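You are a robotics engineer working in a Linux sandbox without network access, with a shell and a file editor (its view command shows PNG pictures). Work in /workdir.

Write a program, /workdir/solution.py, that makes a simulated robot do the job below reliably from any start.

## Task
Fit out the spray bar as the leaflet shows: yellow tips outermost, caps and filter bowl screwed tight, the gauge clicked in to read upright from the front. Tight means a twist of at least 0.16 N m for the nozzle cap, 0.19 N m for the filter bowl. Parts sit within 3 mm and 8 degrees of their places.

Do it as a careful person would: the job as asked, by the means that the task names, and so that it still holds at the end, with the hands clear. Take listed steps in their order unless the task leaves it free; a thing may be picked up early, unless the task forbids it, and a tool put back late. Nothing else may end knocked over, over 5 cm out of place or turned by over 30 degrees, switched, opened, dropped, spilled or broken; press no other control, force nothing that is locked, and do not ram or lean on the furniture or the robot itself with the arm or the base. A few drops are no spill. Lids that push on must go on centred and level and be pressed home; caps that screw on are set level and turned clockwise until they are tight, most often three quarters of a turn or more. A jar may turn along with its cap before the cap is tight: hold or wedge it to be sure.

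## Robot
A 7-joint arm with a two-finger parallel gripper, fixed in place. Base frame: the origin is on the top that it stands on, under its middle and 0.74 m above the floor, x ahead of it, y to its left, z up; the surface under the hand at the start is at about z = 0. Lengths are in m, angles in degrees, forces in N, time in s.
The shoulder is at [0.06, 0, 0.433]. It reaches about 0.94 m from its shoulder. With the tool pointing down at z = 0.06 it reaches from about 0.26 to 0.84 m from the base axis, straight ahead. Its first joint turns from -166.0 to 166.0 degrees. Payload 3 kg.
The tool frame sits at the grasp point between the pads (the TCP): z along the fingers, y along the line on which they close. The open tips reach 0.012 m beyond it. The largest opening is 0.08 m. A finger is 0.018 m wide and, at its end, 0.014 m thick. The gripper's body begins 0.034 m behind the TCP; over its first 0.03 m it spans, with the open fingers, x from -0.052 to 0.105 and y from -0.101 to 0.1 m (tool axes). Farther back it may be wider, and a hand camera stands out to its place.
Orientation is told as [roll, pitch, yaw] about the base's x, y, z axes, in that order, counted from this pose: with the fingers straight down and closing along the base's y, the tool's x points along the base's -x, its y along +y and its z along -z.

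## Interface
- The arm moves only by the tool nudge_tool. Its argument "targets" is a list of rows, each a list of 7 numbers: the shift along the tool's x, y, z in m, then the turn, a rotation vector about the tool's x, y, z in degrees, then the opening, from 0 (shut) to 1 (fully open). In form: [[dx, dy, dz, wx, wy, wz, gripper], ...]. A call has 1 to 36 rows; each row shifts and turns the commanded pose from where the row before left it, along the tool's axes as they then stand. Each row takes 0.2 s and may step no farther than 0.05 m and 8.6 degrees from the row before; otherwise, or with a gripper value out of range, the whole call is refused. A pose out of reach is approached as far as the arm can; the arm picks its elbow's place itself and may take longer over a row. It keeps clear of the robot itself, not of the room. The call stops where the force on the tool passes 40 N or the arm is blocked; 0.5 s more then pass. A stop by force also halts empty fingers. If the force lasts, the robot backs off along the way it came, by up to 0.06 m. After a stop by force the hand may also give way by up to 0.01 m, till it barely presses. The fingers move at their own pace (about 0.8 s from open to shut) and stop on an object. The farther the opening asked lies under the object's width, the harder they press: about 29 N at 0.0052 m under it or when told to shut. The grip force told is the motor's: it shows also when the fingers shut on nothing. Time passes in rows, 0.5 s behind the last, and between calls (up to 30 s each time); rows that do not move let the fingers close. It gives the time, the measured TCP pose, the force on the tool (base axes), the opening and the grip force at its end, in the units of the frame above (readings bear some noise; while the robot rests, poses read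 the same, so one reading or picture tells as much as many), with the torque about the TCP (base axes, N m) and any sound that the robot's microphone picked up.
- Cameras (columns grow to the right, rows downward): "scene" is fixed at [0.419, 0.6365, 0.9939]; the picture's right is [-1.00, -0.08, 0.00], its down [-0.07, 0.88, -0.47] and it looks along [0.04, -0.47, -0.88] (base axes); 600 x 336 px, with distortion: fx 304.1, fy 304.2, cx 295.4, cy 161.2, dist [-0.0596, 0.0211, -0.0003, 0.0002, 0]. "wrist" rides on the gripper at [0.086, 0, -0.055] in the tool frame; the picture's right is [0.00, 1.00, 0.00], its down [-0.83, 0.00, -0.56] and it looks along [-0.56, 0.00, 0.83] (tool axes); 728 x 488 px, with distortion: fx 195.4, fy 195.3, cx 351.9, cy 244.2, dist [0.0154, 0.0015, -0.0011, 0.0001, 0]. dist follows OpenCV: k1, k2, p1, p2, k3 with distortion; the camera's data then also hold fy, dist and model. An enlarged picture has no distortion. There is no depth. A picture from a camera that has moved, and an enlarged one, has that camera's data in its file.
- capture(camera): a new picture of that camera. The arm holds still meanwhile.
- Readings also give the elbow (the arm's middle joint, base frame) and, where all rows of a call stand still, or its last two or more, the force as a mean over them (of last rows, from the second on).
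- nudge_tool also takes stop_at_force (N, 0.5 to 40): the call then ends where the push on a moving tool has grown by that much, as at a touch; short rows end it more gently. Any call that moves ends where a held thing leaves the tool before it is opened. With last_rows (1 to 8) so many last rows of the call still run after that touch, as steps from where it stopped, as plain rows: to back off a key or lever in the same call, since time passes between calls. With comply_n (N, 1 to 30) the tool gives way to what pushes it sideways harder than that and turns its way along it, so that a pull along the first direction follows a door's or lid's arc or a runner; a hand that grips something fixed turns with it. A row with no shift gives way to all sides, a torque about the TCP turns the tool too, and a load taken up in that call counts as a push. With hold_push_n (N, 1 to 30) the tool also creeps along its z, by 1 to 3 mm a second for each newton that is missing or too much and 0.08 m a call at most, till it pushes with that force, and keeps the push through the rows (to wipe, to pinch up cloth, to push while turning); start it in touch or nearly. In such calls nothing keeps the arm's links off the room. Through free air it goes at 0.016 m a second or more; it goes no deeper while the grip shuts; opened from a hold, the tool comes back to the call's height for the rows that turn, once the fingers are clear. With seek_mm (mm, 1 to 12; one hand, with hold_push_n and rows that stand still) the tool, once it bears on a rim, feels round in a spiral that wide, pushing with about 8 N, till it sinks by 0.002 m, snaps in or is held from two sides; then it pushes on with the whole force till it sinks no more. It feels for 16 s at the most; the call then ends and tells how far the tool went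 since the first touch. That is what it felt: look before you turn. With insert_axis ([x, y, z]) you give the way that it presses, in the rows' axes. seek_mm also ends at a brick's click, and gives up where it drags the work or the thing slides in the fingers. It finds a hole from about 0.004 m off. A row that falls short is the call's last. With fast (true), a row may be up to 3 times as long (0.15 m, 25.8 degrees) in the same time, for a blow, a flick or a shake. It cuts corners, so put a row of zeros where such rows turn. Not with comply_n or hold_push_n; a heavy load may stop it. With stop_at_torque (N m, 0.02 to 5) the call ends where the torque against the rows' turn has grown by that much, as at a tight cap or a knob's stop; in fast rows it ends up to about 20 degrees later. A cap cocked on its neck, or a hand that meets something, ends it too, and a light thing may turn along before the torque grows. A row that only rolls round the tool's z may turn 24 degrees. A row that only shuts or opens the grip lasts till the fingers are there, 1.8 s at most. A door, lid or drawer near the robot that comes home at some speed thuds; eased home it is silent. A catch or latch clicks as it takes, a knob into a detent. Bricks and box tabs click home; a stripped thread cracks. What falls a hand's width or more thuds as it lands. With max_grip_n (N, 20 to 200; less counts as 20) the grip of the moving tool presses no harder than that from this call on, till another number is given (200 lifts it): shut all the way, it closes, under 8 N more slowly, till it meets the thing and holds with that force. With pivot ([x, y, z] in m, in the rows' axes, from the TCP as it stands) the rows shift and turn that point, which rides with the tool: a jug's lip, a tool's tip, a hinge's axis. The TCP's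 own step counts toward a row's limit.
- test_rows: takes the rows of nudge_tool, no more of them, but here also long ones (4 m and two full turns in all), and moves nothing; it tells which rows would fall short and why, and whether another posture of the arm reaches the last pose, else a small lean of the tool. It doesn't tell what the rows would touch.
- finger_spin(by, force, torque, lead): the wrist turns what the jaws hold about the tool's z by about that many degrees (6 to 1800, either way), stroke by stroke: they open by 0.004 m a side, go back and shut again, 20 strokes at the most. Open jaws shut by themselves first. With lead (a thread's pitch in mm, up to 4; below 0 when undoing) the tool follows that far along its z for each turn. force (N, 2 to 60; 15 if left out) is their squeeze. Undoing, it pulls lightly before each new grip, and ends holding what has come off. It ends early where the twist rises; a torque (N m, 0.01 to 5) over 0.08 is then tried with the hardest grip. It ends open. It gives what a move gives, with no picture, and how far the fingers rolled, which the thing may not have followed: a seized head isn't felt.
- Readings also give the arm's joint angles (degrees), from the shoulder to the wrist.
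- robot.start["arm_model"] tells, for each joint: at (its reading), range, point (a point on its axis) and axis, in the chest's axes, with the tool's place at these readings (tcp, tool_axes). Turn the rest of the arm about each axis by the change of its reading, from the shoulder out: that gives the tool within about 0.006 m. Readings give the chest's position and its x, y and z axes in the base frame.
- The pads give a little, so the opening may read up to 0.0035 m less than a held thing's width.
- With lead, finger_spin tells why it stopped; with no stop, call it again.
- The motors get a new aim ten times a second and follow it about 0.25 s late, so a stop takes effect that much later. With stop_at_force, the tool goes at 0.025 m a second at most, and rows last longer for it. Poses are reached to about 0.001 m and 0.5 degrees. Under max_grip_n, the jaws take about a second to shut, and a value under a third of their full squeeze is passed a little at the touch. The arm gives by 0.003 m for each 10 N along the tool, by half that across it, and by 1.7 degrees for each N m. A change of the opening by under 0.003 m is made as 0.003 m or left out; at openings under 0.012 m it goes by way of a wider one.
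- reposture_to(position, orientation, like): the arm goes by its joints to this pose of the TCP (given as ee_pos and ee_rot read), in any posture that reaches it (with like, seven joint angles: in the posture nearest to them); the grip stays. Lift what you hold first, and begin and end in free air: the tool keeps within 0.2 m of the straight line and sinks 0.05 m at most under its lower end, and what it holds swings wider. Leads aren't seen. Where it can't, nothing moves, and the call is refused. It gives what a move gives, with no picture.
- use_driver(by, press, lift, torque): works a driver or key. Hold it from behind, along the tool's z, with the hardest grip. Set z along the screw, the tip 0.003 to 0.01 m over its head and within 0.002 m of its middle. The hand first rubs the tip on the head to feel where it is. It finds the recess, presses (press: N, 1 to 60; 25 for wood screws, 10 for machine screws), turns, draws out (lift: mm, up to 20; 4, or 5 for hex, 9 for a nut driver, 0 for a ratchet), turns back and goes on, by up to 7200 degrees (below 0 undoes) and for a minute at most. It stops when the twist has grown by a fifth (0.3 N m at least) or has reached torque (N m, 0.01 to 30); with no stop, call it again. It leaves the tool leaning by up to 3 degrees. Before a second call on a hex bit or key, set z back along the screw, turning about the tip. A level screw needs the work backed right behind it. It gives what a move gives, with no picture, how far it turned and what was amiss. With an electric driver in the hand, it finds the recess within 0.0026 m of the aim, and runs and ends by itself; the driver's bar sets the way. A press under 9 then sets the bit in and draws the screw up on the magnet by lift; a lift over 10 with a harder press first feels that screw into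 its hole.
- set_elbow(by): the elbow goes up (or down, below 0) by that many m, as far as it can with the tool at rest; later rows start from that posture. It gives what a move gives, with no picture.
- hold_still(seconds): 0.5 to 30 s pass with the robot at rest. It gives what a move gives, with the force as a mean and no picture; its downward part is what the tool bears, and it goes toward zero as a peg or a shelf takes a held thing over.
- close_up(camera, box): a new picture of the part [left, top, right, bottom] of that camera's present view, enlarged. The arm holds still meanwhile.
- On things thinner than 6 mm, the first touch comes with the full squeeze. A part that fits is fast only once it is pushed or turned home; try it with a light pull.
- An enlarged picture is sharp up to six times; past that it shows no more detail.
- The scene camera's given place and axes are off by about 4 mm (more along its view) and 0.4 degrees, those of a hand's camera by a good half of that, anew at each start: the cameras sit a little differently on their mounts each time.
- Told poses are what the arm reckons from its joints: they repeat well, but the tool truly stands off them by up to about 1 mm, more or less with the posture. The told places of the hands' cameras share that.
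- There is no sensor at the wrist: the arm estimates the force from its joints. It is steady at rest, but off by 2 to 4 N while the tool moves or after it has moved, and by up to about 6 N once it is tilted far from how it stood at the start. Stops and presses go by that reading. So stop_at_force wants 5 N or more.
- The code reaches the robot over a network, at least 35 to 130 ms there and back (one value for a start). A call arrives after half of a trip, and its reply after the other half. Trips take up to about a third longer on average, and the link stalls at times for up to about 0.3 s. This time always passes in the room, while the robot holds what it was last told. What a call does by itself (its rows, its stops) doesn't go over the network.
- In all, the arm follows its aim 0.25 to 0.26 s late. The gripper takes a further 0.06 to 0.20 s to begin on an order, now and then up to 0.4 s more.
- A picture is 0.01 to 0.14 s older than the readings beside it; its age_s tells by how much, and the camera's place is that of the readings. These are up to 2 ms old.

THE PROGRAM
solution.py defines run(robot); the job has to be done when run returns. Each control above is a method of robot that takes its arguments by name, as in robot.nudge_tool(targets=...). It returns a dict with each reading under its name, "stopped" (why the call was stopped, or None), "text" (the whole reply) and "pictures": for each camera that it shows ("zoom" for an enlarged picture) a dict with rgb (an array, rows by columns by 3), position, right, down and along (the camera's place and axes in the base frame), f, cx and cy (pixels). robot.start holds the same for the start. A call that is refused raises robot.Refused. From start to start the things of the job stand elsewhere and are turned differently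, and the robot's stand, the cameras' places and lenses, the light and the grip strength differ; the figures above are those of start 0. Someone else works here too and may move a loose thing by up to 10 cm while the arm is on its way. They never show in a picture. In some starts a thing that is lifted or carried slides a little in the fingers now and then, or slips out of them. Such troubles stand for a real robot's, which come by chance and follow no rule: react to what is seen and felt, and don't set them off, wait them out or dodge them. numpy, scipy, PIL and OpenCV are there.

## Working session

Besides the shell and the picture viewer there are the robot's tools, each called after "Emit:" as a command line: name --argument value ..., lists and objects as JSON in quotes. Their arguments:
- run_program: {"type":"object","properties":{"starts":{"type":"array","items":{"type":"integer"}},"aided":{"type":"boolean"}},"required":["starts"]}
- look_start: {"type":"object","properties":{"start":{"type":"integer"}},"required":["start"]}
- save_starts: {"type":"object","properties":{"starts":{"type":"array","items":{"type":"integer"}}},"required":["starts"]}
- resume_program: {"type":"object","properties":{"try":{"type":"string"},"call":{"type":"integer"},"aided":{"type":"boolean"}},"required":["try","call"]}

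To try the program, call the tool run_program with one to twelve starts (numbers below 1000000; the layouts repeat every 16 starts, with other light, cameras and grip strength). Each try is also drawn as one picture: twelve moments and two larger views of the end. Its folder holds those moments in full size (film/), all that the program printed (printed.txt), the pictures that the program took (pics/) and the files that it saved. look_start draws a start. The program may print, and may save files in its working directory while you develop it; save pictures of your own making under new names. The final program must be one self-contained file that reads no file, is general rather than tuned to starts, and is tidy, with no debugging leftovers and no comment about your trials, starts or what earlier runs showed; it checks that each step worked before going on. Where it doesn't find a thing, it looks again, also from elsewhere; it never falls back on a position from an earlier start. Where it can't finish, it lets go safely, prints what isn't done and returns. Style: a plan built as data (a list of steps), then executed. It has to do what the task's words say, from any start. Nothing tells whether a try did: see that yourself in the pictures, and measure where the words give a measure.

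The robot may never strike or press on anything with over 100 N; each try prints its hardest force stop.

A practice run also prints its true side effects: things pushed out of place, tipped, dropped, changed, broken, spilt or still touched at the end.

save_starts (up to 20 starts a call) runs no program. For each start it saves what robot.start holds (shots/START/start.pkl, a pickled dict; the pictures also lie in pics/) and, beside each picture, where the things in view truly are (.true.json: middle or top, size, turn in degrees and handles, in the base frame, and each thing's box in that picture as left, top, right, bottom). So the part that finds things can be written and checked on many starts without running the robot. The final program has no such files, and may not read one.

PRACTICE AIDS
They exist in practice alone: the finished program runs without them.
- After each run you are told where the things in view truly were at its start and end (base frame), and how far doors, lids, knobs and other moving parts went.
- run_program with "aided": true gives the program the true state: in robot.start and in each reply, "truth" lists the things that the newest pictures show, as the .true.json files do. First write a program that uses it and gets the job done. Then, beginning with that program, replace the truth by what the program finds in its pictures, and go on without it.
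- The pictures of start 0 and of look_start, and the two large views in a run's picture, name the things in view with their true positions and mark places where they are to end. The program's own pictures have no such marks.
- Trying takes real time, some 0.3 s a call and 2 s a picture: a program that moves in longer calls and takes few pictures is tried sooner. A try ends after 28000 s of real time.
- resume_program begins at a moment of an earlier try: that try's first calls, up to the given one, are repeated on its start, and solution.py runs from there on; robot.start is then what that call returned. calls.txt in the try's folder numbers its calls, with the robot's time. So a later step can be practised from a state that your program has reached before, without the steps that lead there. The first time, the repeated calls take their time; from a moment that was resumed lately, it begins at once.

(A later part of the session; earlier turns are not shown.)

Emit:
run_program --starts '[224,225,226,227,228,229,230,231,232,233,234,235]' --aided false

```text
start 224: the program ran to its end; ended at 1586 s after 833 calls; force stops 0; side effects: none; picture: runs/055_start224/film.png
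truly, at the start (base frame, m): nozzle strainer middle [0.378, 0.166, 0.022], turned 48.0 degrees; nozzle seal middle [0.687, 0.286, 0.017], turned -135.0 degrees; nozzle strainer middle [0.605, 0.024, 0.022], turned 160.0 degrees; nozzle seal middle [0.655, 0.254, 0.017], turned -135.0 degrees; blue spray tip middle [0.196, -0.266, 0.011], turned 174.0 degrees; nozzle strainer middle [0.388, 0.233, 0.022], turned 172.0 degrees; nozzle seal middle [0.623, 0.222, 0.017], turned -135.0 degrees; blue spray tip middle [0.175, -0.215, 0.011], turned -165.0 degrees; nozzle strainer middle [0.829, 0.14, 0.022], turned 47.0 degrees; nozzle seal middle [0.591, 0.19, 0.017], turned -135.0 degrees; yellow spray tip middle [0.056, -0.241, 0.011], turned -132.0 degrees; filter element middle [0.548, 0.387, 0.028], turned -129.0 degrees; nozzle cap middle [0.24, -0.226, 0.014], turned -151.0 degrees; nozzle cap middle [0.14, -0.313, 0.014], turned -141.0 degrees; nozzle cap middle [0.372, -0.352, 0.014], turned -138.0 degrees; nozzle cap middle [0.294, -0.308, 0.014], turned 63.0 degrees
truly, at the end (base frame, m): yellow spray tip middle [0.469, 0.045, 0.097], turned -173.0 degrees; blue spray tip middle [0.377, -0.048, 0.097], turned -135.0 degrees; blue spray tip middle [0.423, -0.002, 0.097], turned -104.0 degrees; yellow spray tip middle [0.332, -0.094, 0.097], turned -62.0 degrees; filter element middle [0.521, 0.097, 0.072], turned -159.0 degrees; nozzle cap middle [0.469, 0.045, 0.08], turned -72.0 degrees; nozzle cap middle [0.377, -0.047, 0.079], turned 169.0 degrees; nozzle cap middle [0.331, -0.093, 0.079], turned -127.0 degrees; nozzle cap middle [0.423, -0.001, 0.079], turned 6.0 degrees; filter bowl middle [0.521, 0.097, 0.082], turned -161.0 degrees; pressure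 gauge middle [0.283, -0.141, 0.072], turned -135.0 degrees; leaflet middle [0.597, -0.207, 0.133], turned -135.0 degrees

start 225: the program did not end by itself; ended at 756 s after 533 calls; force stops 0; side effects: none; picture: runs/055_start225/film.png
truly, at the start (base frame, m): nozzle strainer middle [0.747, -0.488, 0.022], turned -161.0 degrees; nozzle seal middle [0.787, -0.284, 0.017], turned 180.0 degrees; yellow spray tip middle [0.146, -0.166, 0.011], turned -109.0 degrees; nozzle strainer middle [0.733, -0.197, 0.022], turned -104.0 degrees; nozzle seal middle [0.742, -0.284, 0.017], turned 180.0 degrees; blue spray tip middle [-0.067, -0.384, 0.011], turned -167.0 degrees; nozzle strainer middle [0.565, -0.183, 0.022], turned -172.0 degrees; nozzle seal middle [0.697, -0.284, 0.017], turned 180.0 degrees; blue spray tip middle [0.123, -0.223, 0.011], turned -152.0 degrees; nozzle strainer middle [0.321, -0.204, 0.022], turned 72.0 degrees; nozzle seal middle [0.652, -0.284, 0.017], turned 180.0 degrees; filter element middle [0.602, -0.348, 0.028], turned -172.0 degrees; nozzle cap middle [0.178, -0.47, 0.014], turned -168.0 degrees; nozzle cap middle [-0.008, -0.317, 0.014], turned 74.0 degrees; nozzle cap middle [0.105, -0.325, 0.014], turned -168.0 degrees; filter bowl middle [0.424, -0.172, 0.023], turned -97.0 degrees
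truly, at the end (base frame, m): nozzle strainer middle [0.268, -0.3, 0.072], turned -81.0 degrees; nozzle seal middle [0.268, -0.3, 0.084], turned 162.0 degrees; yellow spray tip middle [0.146, -0.166, 0.011], turned -109.0 degrees; nozzle strainer middle [0.332, -0.3, 0.072], turned -133.0 degrees; nozzle seal middle [0.332, -0.3, 0.084], turned 177.0 degrees; blue spray tip middle [0.332, -0.299, 0.097], turned -106.0 degrees; nozzle seal middle [0.397, -0.3, 0.084], turned 168.0 degrees; blue spray tip middle [0.398, -0.3, 0.097], turned -162.0 degrees; nozzle strainer middle [0.397, -0.3, 0.072], turned 92.0 degrees; yellow spray tip middle [0.463, -0.3, 0.097], turned -132.0 degrees; filter element middle [0.602, -0.348, 0.028], turned -172.0 degrees; nozzle cap middle [0.463, -0.3, 0.079], turned 153.0 degrees; nozzle cap middle [-0.008, -0.317, 0.014], turned 74.0 degrees; nozzle cap middle [0.105, -0.325, 0.014], turned -168.0 degrees; filter bowl middle [0.424, -0.172, 0.023], turned -97.0 degrees; pressure gauge middle [0.225, -0.19, 0.031], turned 180.0 degrees

start 226: the program ran to its end; ended at 1661 s after 924 calls; force stops 0; side effects: none; picture: runs/055_start226/film.png
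truly, at the start (base frame, m): nozzle strainer middle [0.431, 0.41, 0.022], turned 102.0 degrees; nozzle seal middle [0.284, 0.687, 0.017], turned -90.0 degrees; yellow spray tip middle [0.155, 0.063, 0.011], turned -98.0 degrees; nozzle strainer middle [0.391, 0.467, 0.022], turned -6.0 degrees; nozzle seal middle [0.284, 0.642, 0.017], turned -90.0 degrees; blue spray tip middle [0.144, -0.17, 0.011], turned -87.0 degrees; nozzle strainer middle [0.202, 0.737, 0.022], turned 171.0 degrees; nozzle seal middle [0.284, 0.597, 0.017], turned -90.0 degrees; blue spray tip middle [0.387, 0.111, 0.011], turned -71.0 degrees; nozzle strainer middle [0.222, 0.278, 0.022], turned 155.0 degrees; nozzle seal middle [0.284, 0.553, 0.017], turned -90.0 degrees; yellow spray tip middle [0.26, -0.07, 0.011], turned -80.0 degrees; filter element middle [0.396, 0.303, 0.028], turned -81.0 degrees; nozzle cap middle [0.461, -0.003, 0.014], turned -86.0 degrees; nozzle cap middle [0.209, -0.103, 0.014], turned -92.0 degrees; nozzle cap middle [0.337, 0.02, 0.014], turned -60.0 degrees
truly, at the end (base frame, m): yellow spray tip middle [0.3, 0.168, 0.097], turned 2.0 degrees; blue spray tip middle [0.3, 0.234, 0.097], turned -29.0 degrees; blue spray tip middle [0.3, 0.297, 0.097], turned -42.0 degrees; yellow spray tip middle [0.3, 0.364, 0.097], turned -40.0 degrees; filter element middle [0.3, 0.437, 0.072], turned -51.0 degrees; nozzle cap middle [0.3, 0.298, 0.079], turned 69.0 degrees; nozzle cap middle [0.3, 0.168, 0.079], turned 27.0 degrees; nozzle cap middle [0.3, 0.363, 0.079], turned -58.0 degrees; nozzle cap middle [0.3, 0.233, 0.079], turned -116.0 degrees; filter bowl middle [0.3, 0.437, 0.082], turned 111.0 degrees; pressure gauge middle [0.3, 0.1, 0.072], turned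 -90.0 degrees; leaflet middle [0.557, 0.364, 0.133], turned -91.0 degrees

start 227: the program ran to its end; ended at 1511 s after 840 calls; force stops 0; side effects: none; picture: runs/055_start227/film.png
truly, at the start (base frame, m): nozzle strainer middle [0.817, -0.384, 0.022], turned 32.0 degrees; nozzle seal middle [0.787, -0.284, 0.017], turned 180.0 degrees; yellow spray tip middle [0.125, -0.167, 0.011], turned -180.0 degrees; nozzle strainer middle [0.701, -0.162, 0.022], turned -108.0 degrees; nozzle seal middle [0.742, -0.284, 0.017], turned 180.0 degrees; blue spray tip middle [-0.06, -0.257, 0.011], turned -176.0 degrees; nozzle strainer middle [0.446, -0.413, 0.022], turned 14.0 degrees; nozzle seal middle [0.697, -0.284, 0.017], turned 180.0 degrees; blue spray tip middle [0.166, -0.206, 0.011], turned -158.0 degrees; nozzle strainer middle [0.552, -0.395, 0.022], turned -100.0 degrees; nozzle seal middle [0.652, -0.284, 0.017], turned 180.0 degrees; yellow spray tip middle [0.023, -0.238, 0.011], turned -178.0 degrees; filter element middle [0.875, -0.184, 0.028], turned -18.0 degrees; nozzle cap middle [0.075, -0.215, 0.014], turned -164.0 degrees; nozzle cap middle [-0.001, -0.325, 0.014], turned 168.0 degrees; nozzle cap middle [0.124, -0.389, 0.014], turned -10.0 degrees
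truly, at the end (base frame, m): yellow spray tip middle [0.268, -0.301, 0.097], turned 158.0 degrees; blue spray tip middle [0.398, -0.301, 0.097], turned -102.0 degrees; blue spray tip middle [0.334, -0.3, 0.097], turned 172.0 degrees; yellow spray tip middle [0.463, -0.301, 0.097], turned -108.0 degrees; filter element middle [0.537, -0.3, 0.072], turned -88.0 degrees; nozzle cap middle [0.398, -0.3, 0.079], turned -19.0 degrees; nozzle cap middle [0.268, -0.3, 0.079], turned 109.0 degrees; nozzle cap middle [0.463, -0.3, 0.079], turned -75.0 degrees; nozzle cap middle [0.333, -0.3, 0.079], turned -46.0 degrees; filter bowl middle [0.537, -0.3, 0.082], turned 140.0 degrees; pressure gauge middle [0.2, -0.3, 0.072], turned 180.0 degrees; leaflet middle [0.396, -0.575, 0.133], turned 179.0 degrees

start 228: the program ran to its end; ended at 1592 s after 862 calls; force stops 0; side effects: none; picture: runs/055_start228/film.png
truly, at the start (base frame, m): nozzle strainer middle [0.384, 0.24, 0.022], turned -65.0 degrees; nozzle seal middle [0.284, 0.487, 0.017], turned -90.0 degrees; yellow spray tip middle [0.399, -0.219, 0.011], turned -125.0 degrees; nozzle strainer middle [0.381, 0.414, 0.022], turned 19.0 degrees; nozzle seal middle [0.284, 0.442, 0.017], turned -90.0 degrees; blue spray tip middle [0.332, -0.25, 0.011], turned -81.0 degrees; nozzle strainer middle [0.332, 0.234, 0.026], turned -70.0 degrees; nozzle seal middle [0.284, 0.397, 0.017], turned -90.0 degrees; blue spray tip middle [0.222, -0.206, 0.011], turned -125.0 degrees; nozzle strainer middle [0.187, 0.052, 0.022], turned 114.0 degrees; nozzle seal middle [0.284, 0.353, 0.017], turned -90.0 degrees; yellow spray tip middle [0.259, -0.298, 0.011], turned -93.0 degrees; filter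 element middle [0.111, 0.379, 0.028], turned -6.0 degrees; nozzle cap middle [0.328, -0.168, 0.014], turned -96.0 degrees; nozzle cap middle [0.197, -0.299, 0.014], turned -83.0 degrees; nozzle cap middle [0.401, -0.135, 0.014], turned -94.0 degrees
truly, at the end (base frame, m): yellow spray tip middle [0.3, 0.164, 0.097], turned -66.0 degrees; blue spray tip middle [0.3, 0.033, 0.097], turned -30.0 degrees; blue spray tip middle [0.3, 0.098, 0.097], turned -55.0 degrees; yellow spray tip middle [0.3, -0.032, 0.097], turned -53.0 degrees; filter element middle [0.3, 0.237, 0.072], turned -46.0 degrees; nozzle cap middle [0.3, 0.098, 0.079], turned -157.0 degrees; nozzle cap middle [0.3, -0.032, 0.079], turned 164.0 degrees; nozzle cap middle [0.3, 0.163, 0.079], turned -176.0 degrees; nozzle cap middle [0.3, 0.033, 0.079], turned -128.0 degrees; filter bowl middle [0.3, 0.237, 0.082], turned -156.0 degrees; pressure gauge middle [0.3, -0.1, 0.072], turned -90.0 degrees; leaflet middle [0.52, 0.122, 0.133], turned -90.0 degrees

start 229: the program ran to its end; ended at 1487 s after 800 calls; force stops 0; side effects: none; picture: runs/055_start229/film.png
truly, at the start (base frame, m): nozzle strainer middle [0.467, 0.179, 0.022], turned 28.0 degrees; nozzle seal middle [0.687, 0.286, 0.017], turned -135.0 degrees; yellow spray tip middle [0.169, -0.242, 0.011], turned 84.0 degrees; nozzle strainer middle [0.766, 0.133, 0.022], turned -17.0 degrees; nozzle seal middle [0.655, 0.254, 0.017], turned -135.0 degrees; blue spray tip middle [0.229, -0.336, 0.011], turned 62.0 degrees; nozzle strainer middle [0.637, 0.082, 0.022], turned -52.0 degrees; nozzle seal middle [0.623, 0.222, 0.017], turned -135.0 degrees; blue spray tip middle [0.384, -0.178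, 0.011], turned -23.0 degrees; nozzle strainer middle [0.478, -0.075, 0.022], turned 14.0 degrees; nozzle seal middle [0.591, 0.19, 0.017], turned -135.0 degrees; yellow spray tip middle [0.17, -0.133, 0.011], turned -97.0 degrees; filter element middle [0.538, 0.232, 0.028], turned -57.0 degrees; nozzle cap middle [0.133, -0.187, 0.014], turned -137.0 degrees; nozzle cap middle [0.238, -0.238, 0.014], turned -134.0 degrees; nozzle cap middle [0.302, -0.276, 0.014], turned -140.0 degrees
truly, at the end (base frame, m): yellow spray tip middle [0.469, 0.044, 0.097], turned 174.0 degrees; blue spray tip middle [0.377, -0.047, 0.097], turned 112.0 degrees; blue spray tip middle [0.423, -0.001, 0.097], turned -4.0 degrees; yellow spray tip middle [0.331, -0.093, 0.097], turned -77.0 degrees; filter element middle [0.522, 0.097, 0.072], turned -78.0 degrees; nozzle cap middle [0.331, -0.093, 0.079], turned -17.0 degrees; nozzle cap middle [0.423, -0.001, 0.079], turned -178.0 degrees; nozzle cap middle [0.469, 0.045, 0.079], turned 179.0 degrees; nozzle cap middle [0.377, -0.047, 0.079], turned 110.0 degrees; filter bowl middle [0.521, 0.097, 0.082], turned 99.0 degrees; pressure gauge middle [0.283, -0.141, 0.072], turned -134.0 degrees; leaflet middle [0.549, -0.245, 0.133], turned -132.0 degrees

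start 230: the program ran to its end; ended at 1506 s after 802 calls; force stops 0; side effects: none; picture: runs/055_start230/film.png
truly, at the start (base frame, m): nozzle strainer middle [0.547, 0.235, 0.022], turned 130.0 degrees; nozzle seal middle [0.687, 0.286, 0.017], turned -135.0 degrees; yellow spray tip middle [0.195, -0.272, 0.011], turned -142.0 degrees; nozzle strainer middle [0.643, 0.074, 0.022], turned -176.0 degrees; nozzle seal middle [0.655, 0.254, 0.017], turned -135.0 degrees; blue spray tip middle [0.195, -0.345, 0.011], turned -145.0 degrees; nozzle strainer middle [0.761, 0.135, 0.022], turned -120.0 degrees; nozzle seal middle [0.623, 0.222, 0.017], turned -135.0 degrees; blue spray tip middle [0.222, -0.235, 0.011], turned 138.0 degrees; nozzle strainer middle [0.46, 0.295, 0.022], turned -17.0 degrees; nozzle seal middle [0.591, 0.19, 0.017], turned -135.0 degrees; yellow spray tip middle [0.081, -0.258, 0.011], turned 71.0 degrees; filter element middle [0.788, 0.342, 0.028], turned 129.0 degrees; nozzle cap middle [0.167, -0.136, 0.014], turned -112.0 degrees; nozzle cap middle [0.1, -0.197, 0.014], turned -157.0 degrees; nozzle cap middle [0.307, -0.229, 0.014], turned -134.0 degrees
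truly, at the end (base frame, m): yellow spray tip middle [0.468, 0.045, 0.097], turned -51.0 degrees; blue spray tip middle [0.377, -0.047, 0.097], turned -54.0 degrees; blue spray tip middle [0.423, -0.001, 0.097], turned -162.0 degrees; yellow spray tip middle [0.331, -0.093, 0.097], turned 140.0 degrees; filter element middle [0.521, 0.097, 0.072], turned 110.0 degrees; nozzle cap middle [0.331, -0.093, 0.079], turned -174.0 degrees; nozzle cap middle [0.377, -0.047, 0.079], turned 23.0 degrees; nozzle cap middle [0.469, 0.045, 0.079], turned 176.0 degrees; nozzle cap middle [0.423, -0.001, 0.079], turned 120.0 degrees; filter bowl middle [0.521, 0.097, 0.082], turned -172.0 degrees; pressure gauge middle [0.283, -0.141, 0.072], turned -136.0 degrees; leaflet middle [0.596, -0.188, 0.133], turned -134.0 degrees

start 231: the program ran to its end; ended at 1598 s after 837 calls; force stops 0; side effects: none; picture: runs/055_start231/film.png
truly, at the start (base frame, m): nozzle strainer middle [0.282, 0.757, 0.022], turned 68.0 degrees; nozzle seal middle [0.284, 0.687, 0.017], turned -90.0 degrees; yellow spray tip middle [0.171, 0.033, 0.011], turned -118.0 degrees; nozzle strainer middle [0.224, 0.543, 0.022], turned -135.0 degrees; nozzle seal middle [0.284, 0.642, 0.017], turned -90.0 degrees; blue spray tip middle [0.192, -0.175, 0.011], turned -81.0 degrees; nozzle strainer middle [0.092, 0.506, 0.022], turned 153.0 degrees; nozzle seal middle [0.284, 0.597, 0.017], turned -90.0 degrees; blue spray tip middle [0.282, 0.05, 0.011], turned -71.0 degrees; nozzle strainer middle [0.198, 0.251, 0.022], turned -19.0 degrees; nozzle seal middle [0.284, 0.553, 0.017], turned -90.0 degrees; yellow spray tip middle [0.28, 0.0, 0.011], turned -76.0 degrees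; filter element middle [0.396, 0.284, 0.028], turned 153.0 degrees; nozzle cap middle [0.336, 0.036, 0.014], turned -115.0 degrees; nozzle cap middle [0.315, -0.055, 0.014], turned -88.0 degrees; nozzle cap middle [0.46, 0.05, 0.014], turned -89.0 degrees
truly, at the end (base frame, m): yellow spray tip middle [0.299, 0.168, 0.097], turned -69.0 degrees; blue spray tip middle [0.301, 0.298, 0.097], turned 49.0 degrees; blue spray tip middle [0.301, 0.233, 0.097], turned 57.0 degrees; yellow spray tip middle [0.3, 0.363, 0.097], turned -86.0 degrees; filter element middle [0.301, 0.437, 0.072], turned -177.0 degrees; nozzle cap middle [0.3, 0.363, 0.079], turned 118.0 degrees; nozzle cap middle [0.3, 0.298, 0.079], turned -127.0 degrees; nozzle cap middle [0.3, 0.168, 0.079], turned 114.0 degrees; nozzle cap middle [0.3, 0.233, 0.079], turned -65.0 degrees; filter bowl middle [0.3, 0.437, 0.082], turned -116.0 degrees; pressure gauge middle [0.3, 0.1, 0.072], turned -90.0 degrees; leaflet middle [0.539, 0.297, 0.133], turned -90.0 degrees

start 232: the program ran to its end; ended at 1524 s after 851 calls; force stops 0; side effects: none; picture: runs/055_start232/film.png
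truly, at the start (base frame, m): nozzle strainer middle [0.634, 0.177, 0.022], turned 95.0 degrees; nozzle seal middle [0.758, 0.427, 0.017], turned -135.0 degrees; yellow spray tip middle [0.413, -0.088, 0.011], turned -103.0 degrees; nozzle strainer middle [0.599, 0.124, 0.022], turned 38.0 degrees; nozzle seal middle [0.726, 0.395, 0.017], turned -135.0 degrees; blue spray tip middle [0.168, -0.051, 0.011], turned -155.0 degrees; nozzle strainer middle [0.461, 0.418, 0.022], turned 85.0 degrees; nozzle seal middle [0.694, 0.363, 0.017], turned -135.0 degrees; blue spray tip middle [0.307, -0.035, 0.011], turned -101.0 degrees; nozzle strainer middle [0.865, 0.172, 0.022], turned -86.0 degrees; nozzle seal middle [0.662, 0.331, 0.017], turned -135.0 degrees; yellow spray tip middle [0.216, -0.192, 0.011], turned -142.0 degrees; filter element middle [0.399, 0.132, 0.028], turned 81.0 degrees; nozzle cap middle [0.239, 0.002, 0.014], turned -121.0 degrees; nozzle cap middle [0.265, -0.113, 0.014], turned 129.0 degrees; nozzle cap middle [0.362, -0.155, 0.014], turned 17.0 degrees
truly, at the end (base frame, m): yellow spray tip middle [0.539, 0.186, 0.097], turned -64.0 degrees; blue spray tip middle [0.447, 0.094, 0.097], turned -174.0 degrees; blue spray tip middle [0.493, 0.14, 0.097], turned -131.0 degrees; yellow spray tip middle [0.401, 0.048, 0.097], turned -53.0 degrees; filter element middle [0.592, 0.239, 0.072], turned -29.0 degrees; nozzle cap middle [0.54, 0.186, 0.079], turned -52.0 degrees; nozzle cap middle [0.448, 0.094, 0.079], turned 66.0 degrees; nozzle cap middle [0.494, 0.14, 0.079], turned -37.0 degrees; nozzle cap middle [0.402, 0.048, 0.079], turned -127.0 degrees; filter bowl middle [0.592, 0.238, 0.082], turned 19.0 degrees; pressure gauge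 middle [0.354, 0.0, 0.072], turned -135.0 degrees; leaflet middle [0.655, -0.085, 0.133], turned -135.0 degrees

start 233: the program ran to its end; ended at 1671 s after 914 calls; force stops 0; side effects: none; picture: runs/055_start233/film.png
truly, at the start (base frame, m): nozzle strainer middle [0.562, 0.015, 0.022], turned -172.0 degrees; nozzle seal middle [0.687, 0.286, 0.017], turned -135.0 degrees; yellow spray tip middle [0.145, -0.215, 0.011], turned -107.0 degrees; nozzle strainer middle [0.496, 0.184, 0.022], turned -135.0 degrees; nozzle seal middle [0.655, 0.254, 0.017], turned -135.0 degrees; blue spray tip middle [0.054, -0.31, 0.011], turned -116.0 degrees; nozzle strainer middle [0.392, 0.255, 0.022], turned 125.0 degrees; nozzle seal middle [0.623, 0.222, 0.017], turned -135.0 degrees; blue spray tip middle [0.219, -0.161, 0.011], turned -128.0 degrees; nozzle strainer middle [0.46, -0.102, 0.022], turned 36.0 degrees; nozzle seal middle [0.591, 0.19, 0.017], turned -135.0 degrees; yellow spray tip middle [0.083, -0.177, 0.011], turned -139.0 degrees; filter element middle [0.731, 0.378, 0.028], turned -35.0 degrees; nozzle cap middle [0.149, -0.141, 0.014], turned -107.0 degrees; nozzle cap middle [0.173, -0.297, 0.014], turned -156.0 degrees; nozzle cap middle [0.331, -0.297, 0.014], turned -145.0 degrees
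truly, at the end (base frame, m): yellow spray tip middle [0.469, 0.045, 0.097], turned -37.0 degrees; blue spray tip middle [0.423, -0.002, 0.097], turned -26.0 degrees; blue spray tip middle [0.378, -0.047, 0.097], turned -37.0 degrees; yellow spray tip middle [0.331, -0.094, 0.097], turned 137.0 degrees; filter element middle [0.522, 0.098, 0.072], turned -55.0 degrees; nozzle cap middle [0.331, -0.093, 0.079], turned -130.0 degrees; nozzle cap middle [0.377, -0.047, 0.079], turned 161.0 degrees; nozzle cap middle [0.469, 0.045, 0.08], turned -84.0 degrees; nozzle cap middle [0.423, -0.001, 0.079], turned -160.0 degrees; filter bowl middle [0.521, 0.097, 0.082], turned -155.0 degrees; pressure gauge middle [0.283, -0.141, 0.072], turned -135.0 degrees; leaflet middle [0.659, -0.135, 0.133], turned -136.0 degrees

start 234: the program ran to its end; ended at 1515 s after 831 calls; force stops 0; side effects: none; picture: runs/055_start234/film.png
truly, at the start (base frame, m): nozzle strainer middle [0.743, -0.45, 0.022], turned -61.0 degrees; nozzle seal middle [0.837, -0.284, 0.017], turned 180.0 degrees; yellow spray tip middle [0.111, -0.388, 0.011], turned 151.0 degrees; nozzle strainer middle [0.606, -0.387, 0.022], turned 64.0 degrees; nozzle seal middle [0.792, -0.284, 0.017], turned 180.0 degrees; blue spray tip middle [-0.041, -0.241, 0.011], turned -35.0 degrees; nozzle strainer middle [0.612, -0.194, 0.022], turned -22.0 degrees; nozzle seal middle [0.747, -0.284, 0.017], turned 180.0 degrees; blue spray tip middle [0.173, -0.171, 0.011], turned -176.0 degrees; nozzle strainer middle [0.881, -0.231, 0.022], turned 148.0 degrees; nozzle seal middle [0.702, -0.284, 0.017], turned 180.0 degrees; yellow spray tip middle [0.018, -0.213, 0.011], turned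 149.0 degrees; filter element middle [0.674, -0.03, 0.028], turned -37.0 degrees; nozzle cap middle [0.25, -0.423, 0.014], turned -148.0 degrees; nozzle cap middle [0.098, -0.216, 0.014], turned 155.0 degrees; nozzle cap middle [0.125, -0.33, 0.014], turned -25.0 degrees
truly, at the end (base frame, m): yellow spray tip middle [0.513, -0.3, 0.097], turned -159.0 degrees; blue spray tip middle [0.384, -0.3, 0.097], turned 34.0 degrees; blue spray tip middle [0.448, -0.3, 0.097], turned 144.0 degrees; yellow spray tip middle [0.319, -0.3, 0.097], turned -161.0 degrees; filter element middle [0.587, -0.3, 0.072], turned -67.0 degrees; nozzle cap middle [0.513, -0.3, 0.08], turned -111.0 degrees; nozzle cap middle [0.383, -0.3, 0.079], turned -70.0 degrees; nozzle cap middle [0.448, -0.3, 0.08], turned 9.0 degrees; nozzle cap middle [0.318, -0.3, 0.079], turned 126.0 degrees; filter bowl middle [0.587, -0.3, 0.082], turned 167.0 degrees; pressure gauge middle [0.25, -0.3, 0.072], turned -180.0 degrees; leaflet middle [0.432, -0.572, 0.133], turned -179.0 degrees

start 235: the program ran to its end; ended at 1518 s after 800 calls; force stops 0; side effects: none; picture: runs/055_start235/film.png
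truly, at the start (base frame, m): nozzle strainer middle [0.756, 0.093, 0.022], turned -15.0 degrees; nozzle seal middle [0.722, 0.321, 0.017], turned -135.0 degrees; nozzle strainer middle [0.85, 0.276, 0.022], turned 82.0 degrees; nozzle seal middle [0.69, 0.289, 0.017], turned -135.0 degrees; blue spray tip middle [0.237, -0.312, 0.011], turned -126.0 degrees; nozzle strainer middle [0.42, 0.363, 0.022], turned -125.0 degrees; nozzle seal middle [0.659, 0.257, 0.017], turned -135.0 degrees; blue spray tip middle [0.242, -0.078, 0.011], turned -117.0 degrees; nozzle strainer middle [0.311, 0.069, 0.022], turned 27.0 degrees; nozzle seal middle [0.627, 0.225, 0.017], turned -135.0 degrees; yellow spray tip middle [0.148, -0.261, 0.011], turned -132.0 degrees; filter element middle [0.499, -0.107, 0.028], turned 117.0 degrees; nozzle cap middle [0.304, -0.176, 0.014], turned -160.0 degrees; nozzle cap middle [0.158, -0.141, 0.014], turned -105.0 degrees; nozzle cap middle [0.276, -0.246, 0.014], turned -132.0 degrees; nozzle cap middle [0.347, -0.328, 0.014], turned -139.0 degrees
truly, at the end (base frame, m): yellow spray tip middle [0.367, -0.058, 0.097], turned -137.0 degrees; blue spray tip middle [0.459, 0.034, 0.097], turned -67.0 degrees; blue spray tip middle [0.412, -0.012, 0.097], turned -67.0 degrees; yellow spray tip middle [0.505, 0.08, 0.097], turned -50.0 degrees; filter element middle [0.557, 0.132, 0.072], turned 137.0 degrees; nozzle cap middle [0.504, 0.08, 0.079], turned -139.0 degrees; nozzle cap middle [0.366, -0.058, 0.079], turned -155.0 degrees; nozzle cap middle [0.458, 0.034, 0.079], turned 174.0 degrees; nozzle cap middle [0.412, -0.012, 0.079], turned 156.0 degrees; filter bowl middle [0.556, 0.132, 0.082], turned -158.0 degrees; pressure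 gauge middle [0.318, -0.106, 0.072], turned -136.0 degrees; leaflet middle [0.633, -0.173, 0.133], turned -135.0 degrees
```

```bash
cd /workdir && ls runs/055_start225 && cat runs/055_start225/printed.txt | tail -30 && tail -15 runs/055_start225/calls.txt | cut -c1-250
```

```text
calls.txt
film
film.png
pics
printed.txt
solution.py
518 742.8 s reposture_to
519 743.9 s hold_still
520 744.0 s close_up
521 745.1 s hold_still
522 745.2 s close_up
523 746.2 s nudge_tool
524 747.4 s nudge_tool
525 749.2 s nudge_tool
526 750.6 s nudge_tool
527 751.8 s nudge_tool
528 752.8 s nudge_tool
529 753.6 s nudge_tool
530 754.4 s nudge_tool
531 755.4 s hold_still
532 755.5 s close_up
```

View /workdir/runs/055_start225/film.png

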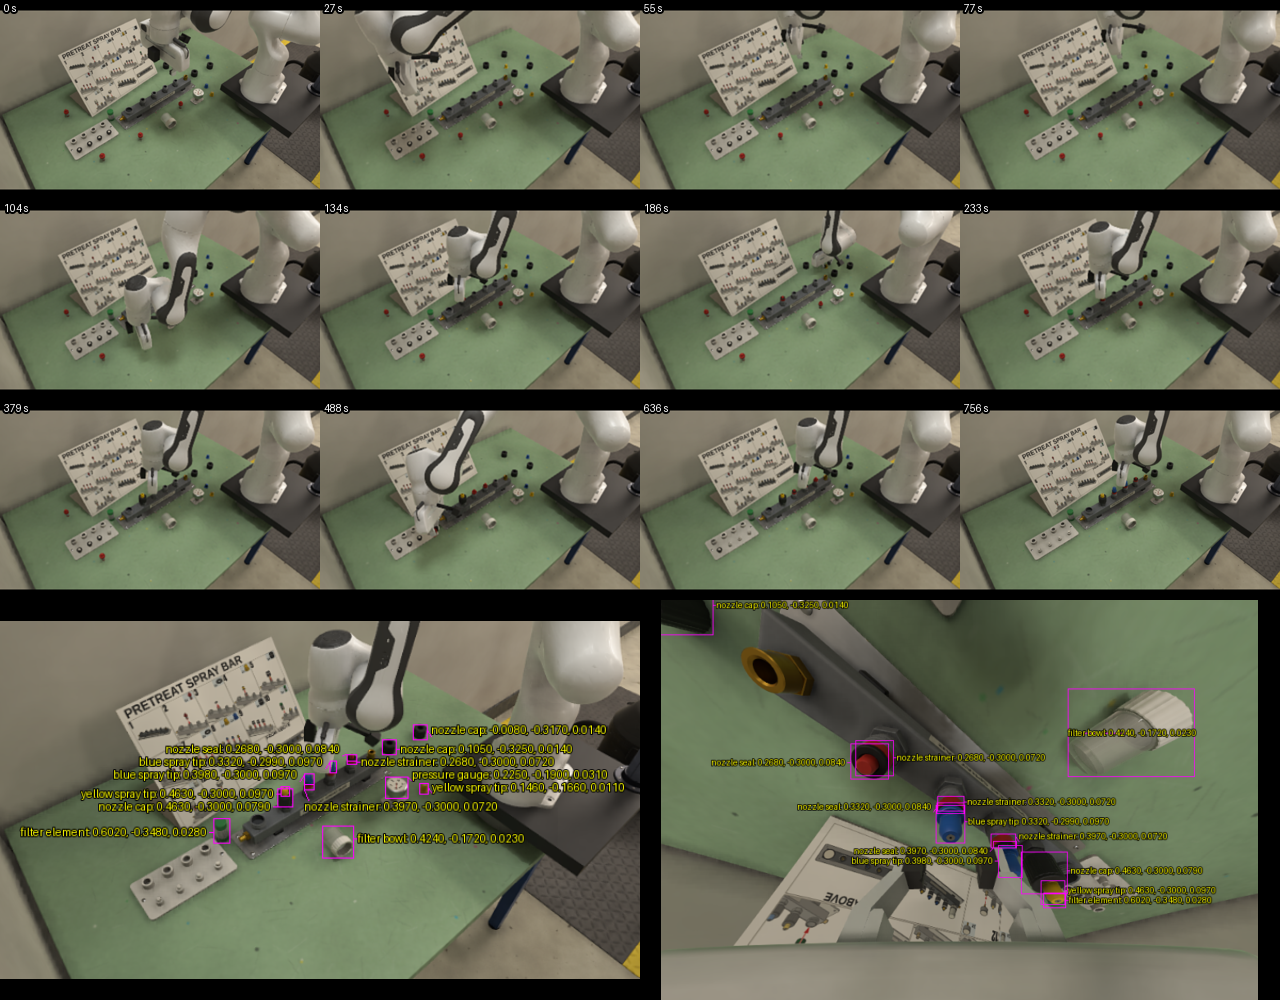

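```bash
cd /workdir && ls -la --time-style=full-iso runs/055_start225 runs/055_start224 | head -30; ls -lat --time-style=full-iso runs/055_start225/pics | head -8; for d in runs/055_*; do echo $d $(stat -c %y $d/calls.txt); done; free -m; nproc; dmesg 2>/dev/null | tail -5; cat /sys/fs/cgroup/memory.events 2>/dev/null; cat /sys/fs/cgroup/memory.max /sys/fs/cgroup/memory.peak 2>/dev/null; df -h /workdir /tmp
```

```text
runs/055_start224:
total 1384
drwxr-xr-x   4 agent agent    4096 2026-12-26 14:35:19.304393265 +0000 .
drwxr-xr-x 173 agent agent    4096 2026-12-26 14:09:44.596328534 +0000 ..
-rw-r--r--   1 agent agent   18969 1970-01-01 00:00:00.000000000 +0000 calls.txt
drwxr-xr-x   2 agent agent    4096 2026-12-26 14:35:19.252393263 +0000 film
-rw-r--r--   1 agent agent 1248622 1970-01-01 00:00:00.000000000 +0000 film.png
drwxr-xr-x   2 agent agent   20480 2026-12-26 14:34:32.313932387 +0000 pics
-rw-r--r--   1 agent agent       0 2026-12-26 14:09:39.932781993 +0000 printed.txt
-rw-r--r--   1 agent agent  112630 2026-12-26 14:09:39.415106853 +0000 solution.py

runs/055_start225:
total 1480
drwxr-xr-x   4 agent agent    4096 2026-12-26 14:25:33.896368574 +0000 .
drwxr-xr-x 173 agent agent    4096 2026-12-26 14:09:44.596328534 +0000 ..
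-rw-r--r--   1 agent agent   11839 1970-01-01 00:00:00.000000000 +0000 calls.txt
drwxr-xr-x   2 agent agent    4096 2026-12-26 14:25:33.148368542 +0000 film
-rw-r--r--   1 agent agent 1362674 1970-01-01 00:00:00.000000000 +0000 film.png
drwxr-xr-x   2 agent agent   12288 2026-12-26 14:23:42.475518096 +0000 pics
-rw-r--r--   1 agent agent       0 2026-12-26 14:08:47.689654806 +0000 printed.txt
-rw-r--r--   1 agent agent  112630 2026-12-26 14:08:47.176647589 +0000 solution.py
total 55084
drwxr-xr-x 4 agent agent   4096 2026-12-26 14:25:33.896368574 +0000 ..
drwxr-xr-x 2 agent agent  12288 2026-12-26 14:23:42.475518096 +0000 .
-rw-r--r-- 1 agent agent    277 1970-01-01 00:00:00.000000000 +0000 000_scene.json
-rw-r--r-- 1 agent agent 290796 1970-01-01 00:00:00.000000000 +0000 000_scene.png
-rw-r--r-- 1 agent agent    276 1970-01-01 00:00:00.000000000 +0000 000_wrist.json
-rw-r--r-- 1 agent agent 457005 1970-01-01 00:00:00.000000000 +0000 000_wrist.png
-rw-r--r-- 1 agent agent    199 1970-01-01 00:00:00.000000000 +0000 004_zoom.json
runs/055_start224 1970-01-01 00:00:00.000000000 +0000
runs/055_start225 1970-01-01 00:00:00.000000000 +0000
runs/055_start226 1970-01-01 00:00:00.000000000 +0000
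runs/055_start227 1970-01-01 00:00:00.000000000 +0000
runs/055_start228 1970-01-01 00:00:00.000000000 +0000
runs/055_start229 1970-01-01 00:00:00.000000000 +0000
runs/055_start230 1970-01-01 00:00:00.000000000 +0000
runs/055_start231 1970-01-01 00:00:00.000000000 +0000
runs/055_start232 1970-01-01 00:00:00.000000000 +0000
runs/055_start233 1970-01-01 00:00:00.000000000 +0000
runs/055_start234 1970-01-01 00:00:00.000000000 +0000
runs/055_start235 1970-01-01 00:00:00.000000000 +0000
               total        used        free      shared  buff/cache   available
Mem:            3984         401        3282          13         568        3583
Swap:              0           0           0
2
Filesystem      Size  Used Avail Use% Mounted on
/dev/vda        252G   20G   62G  24% /
/dev/vda        252G   20G   62G  24% /
```

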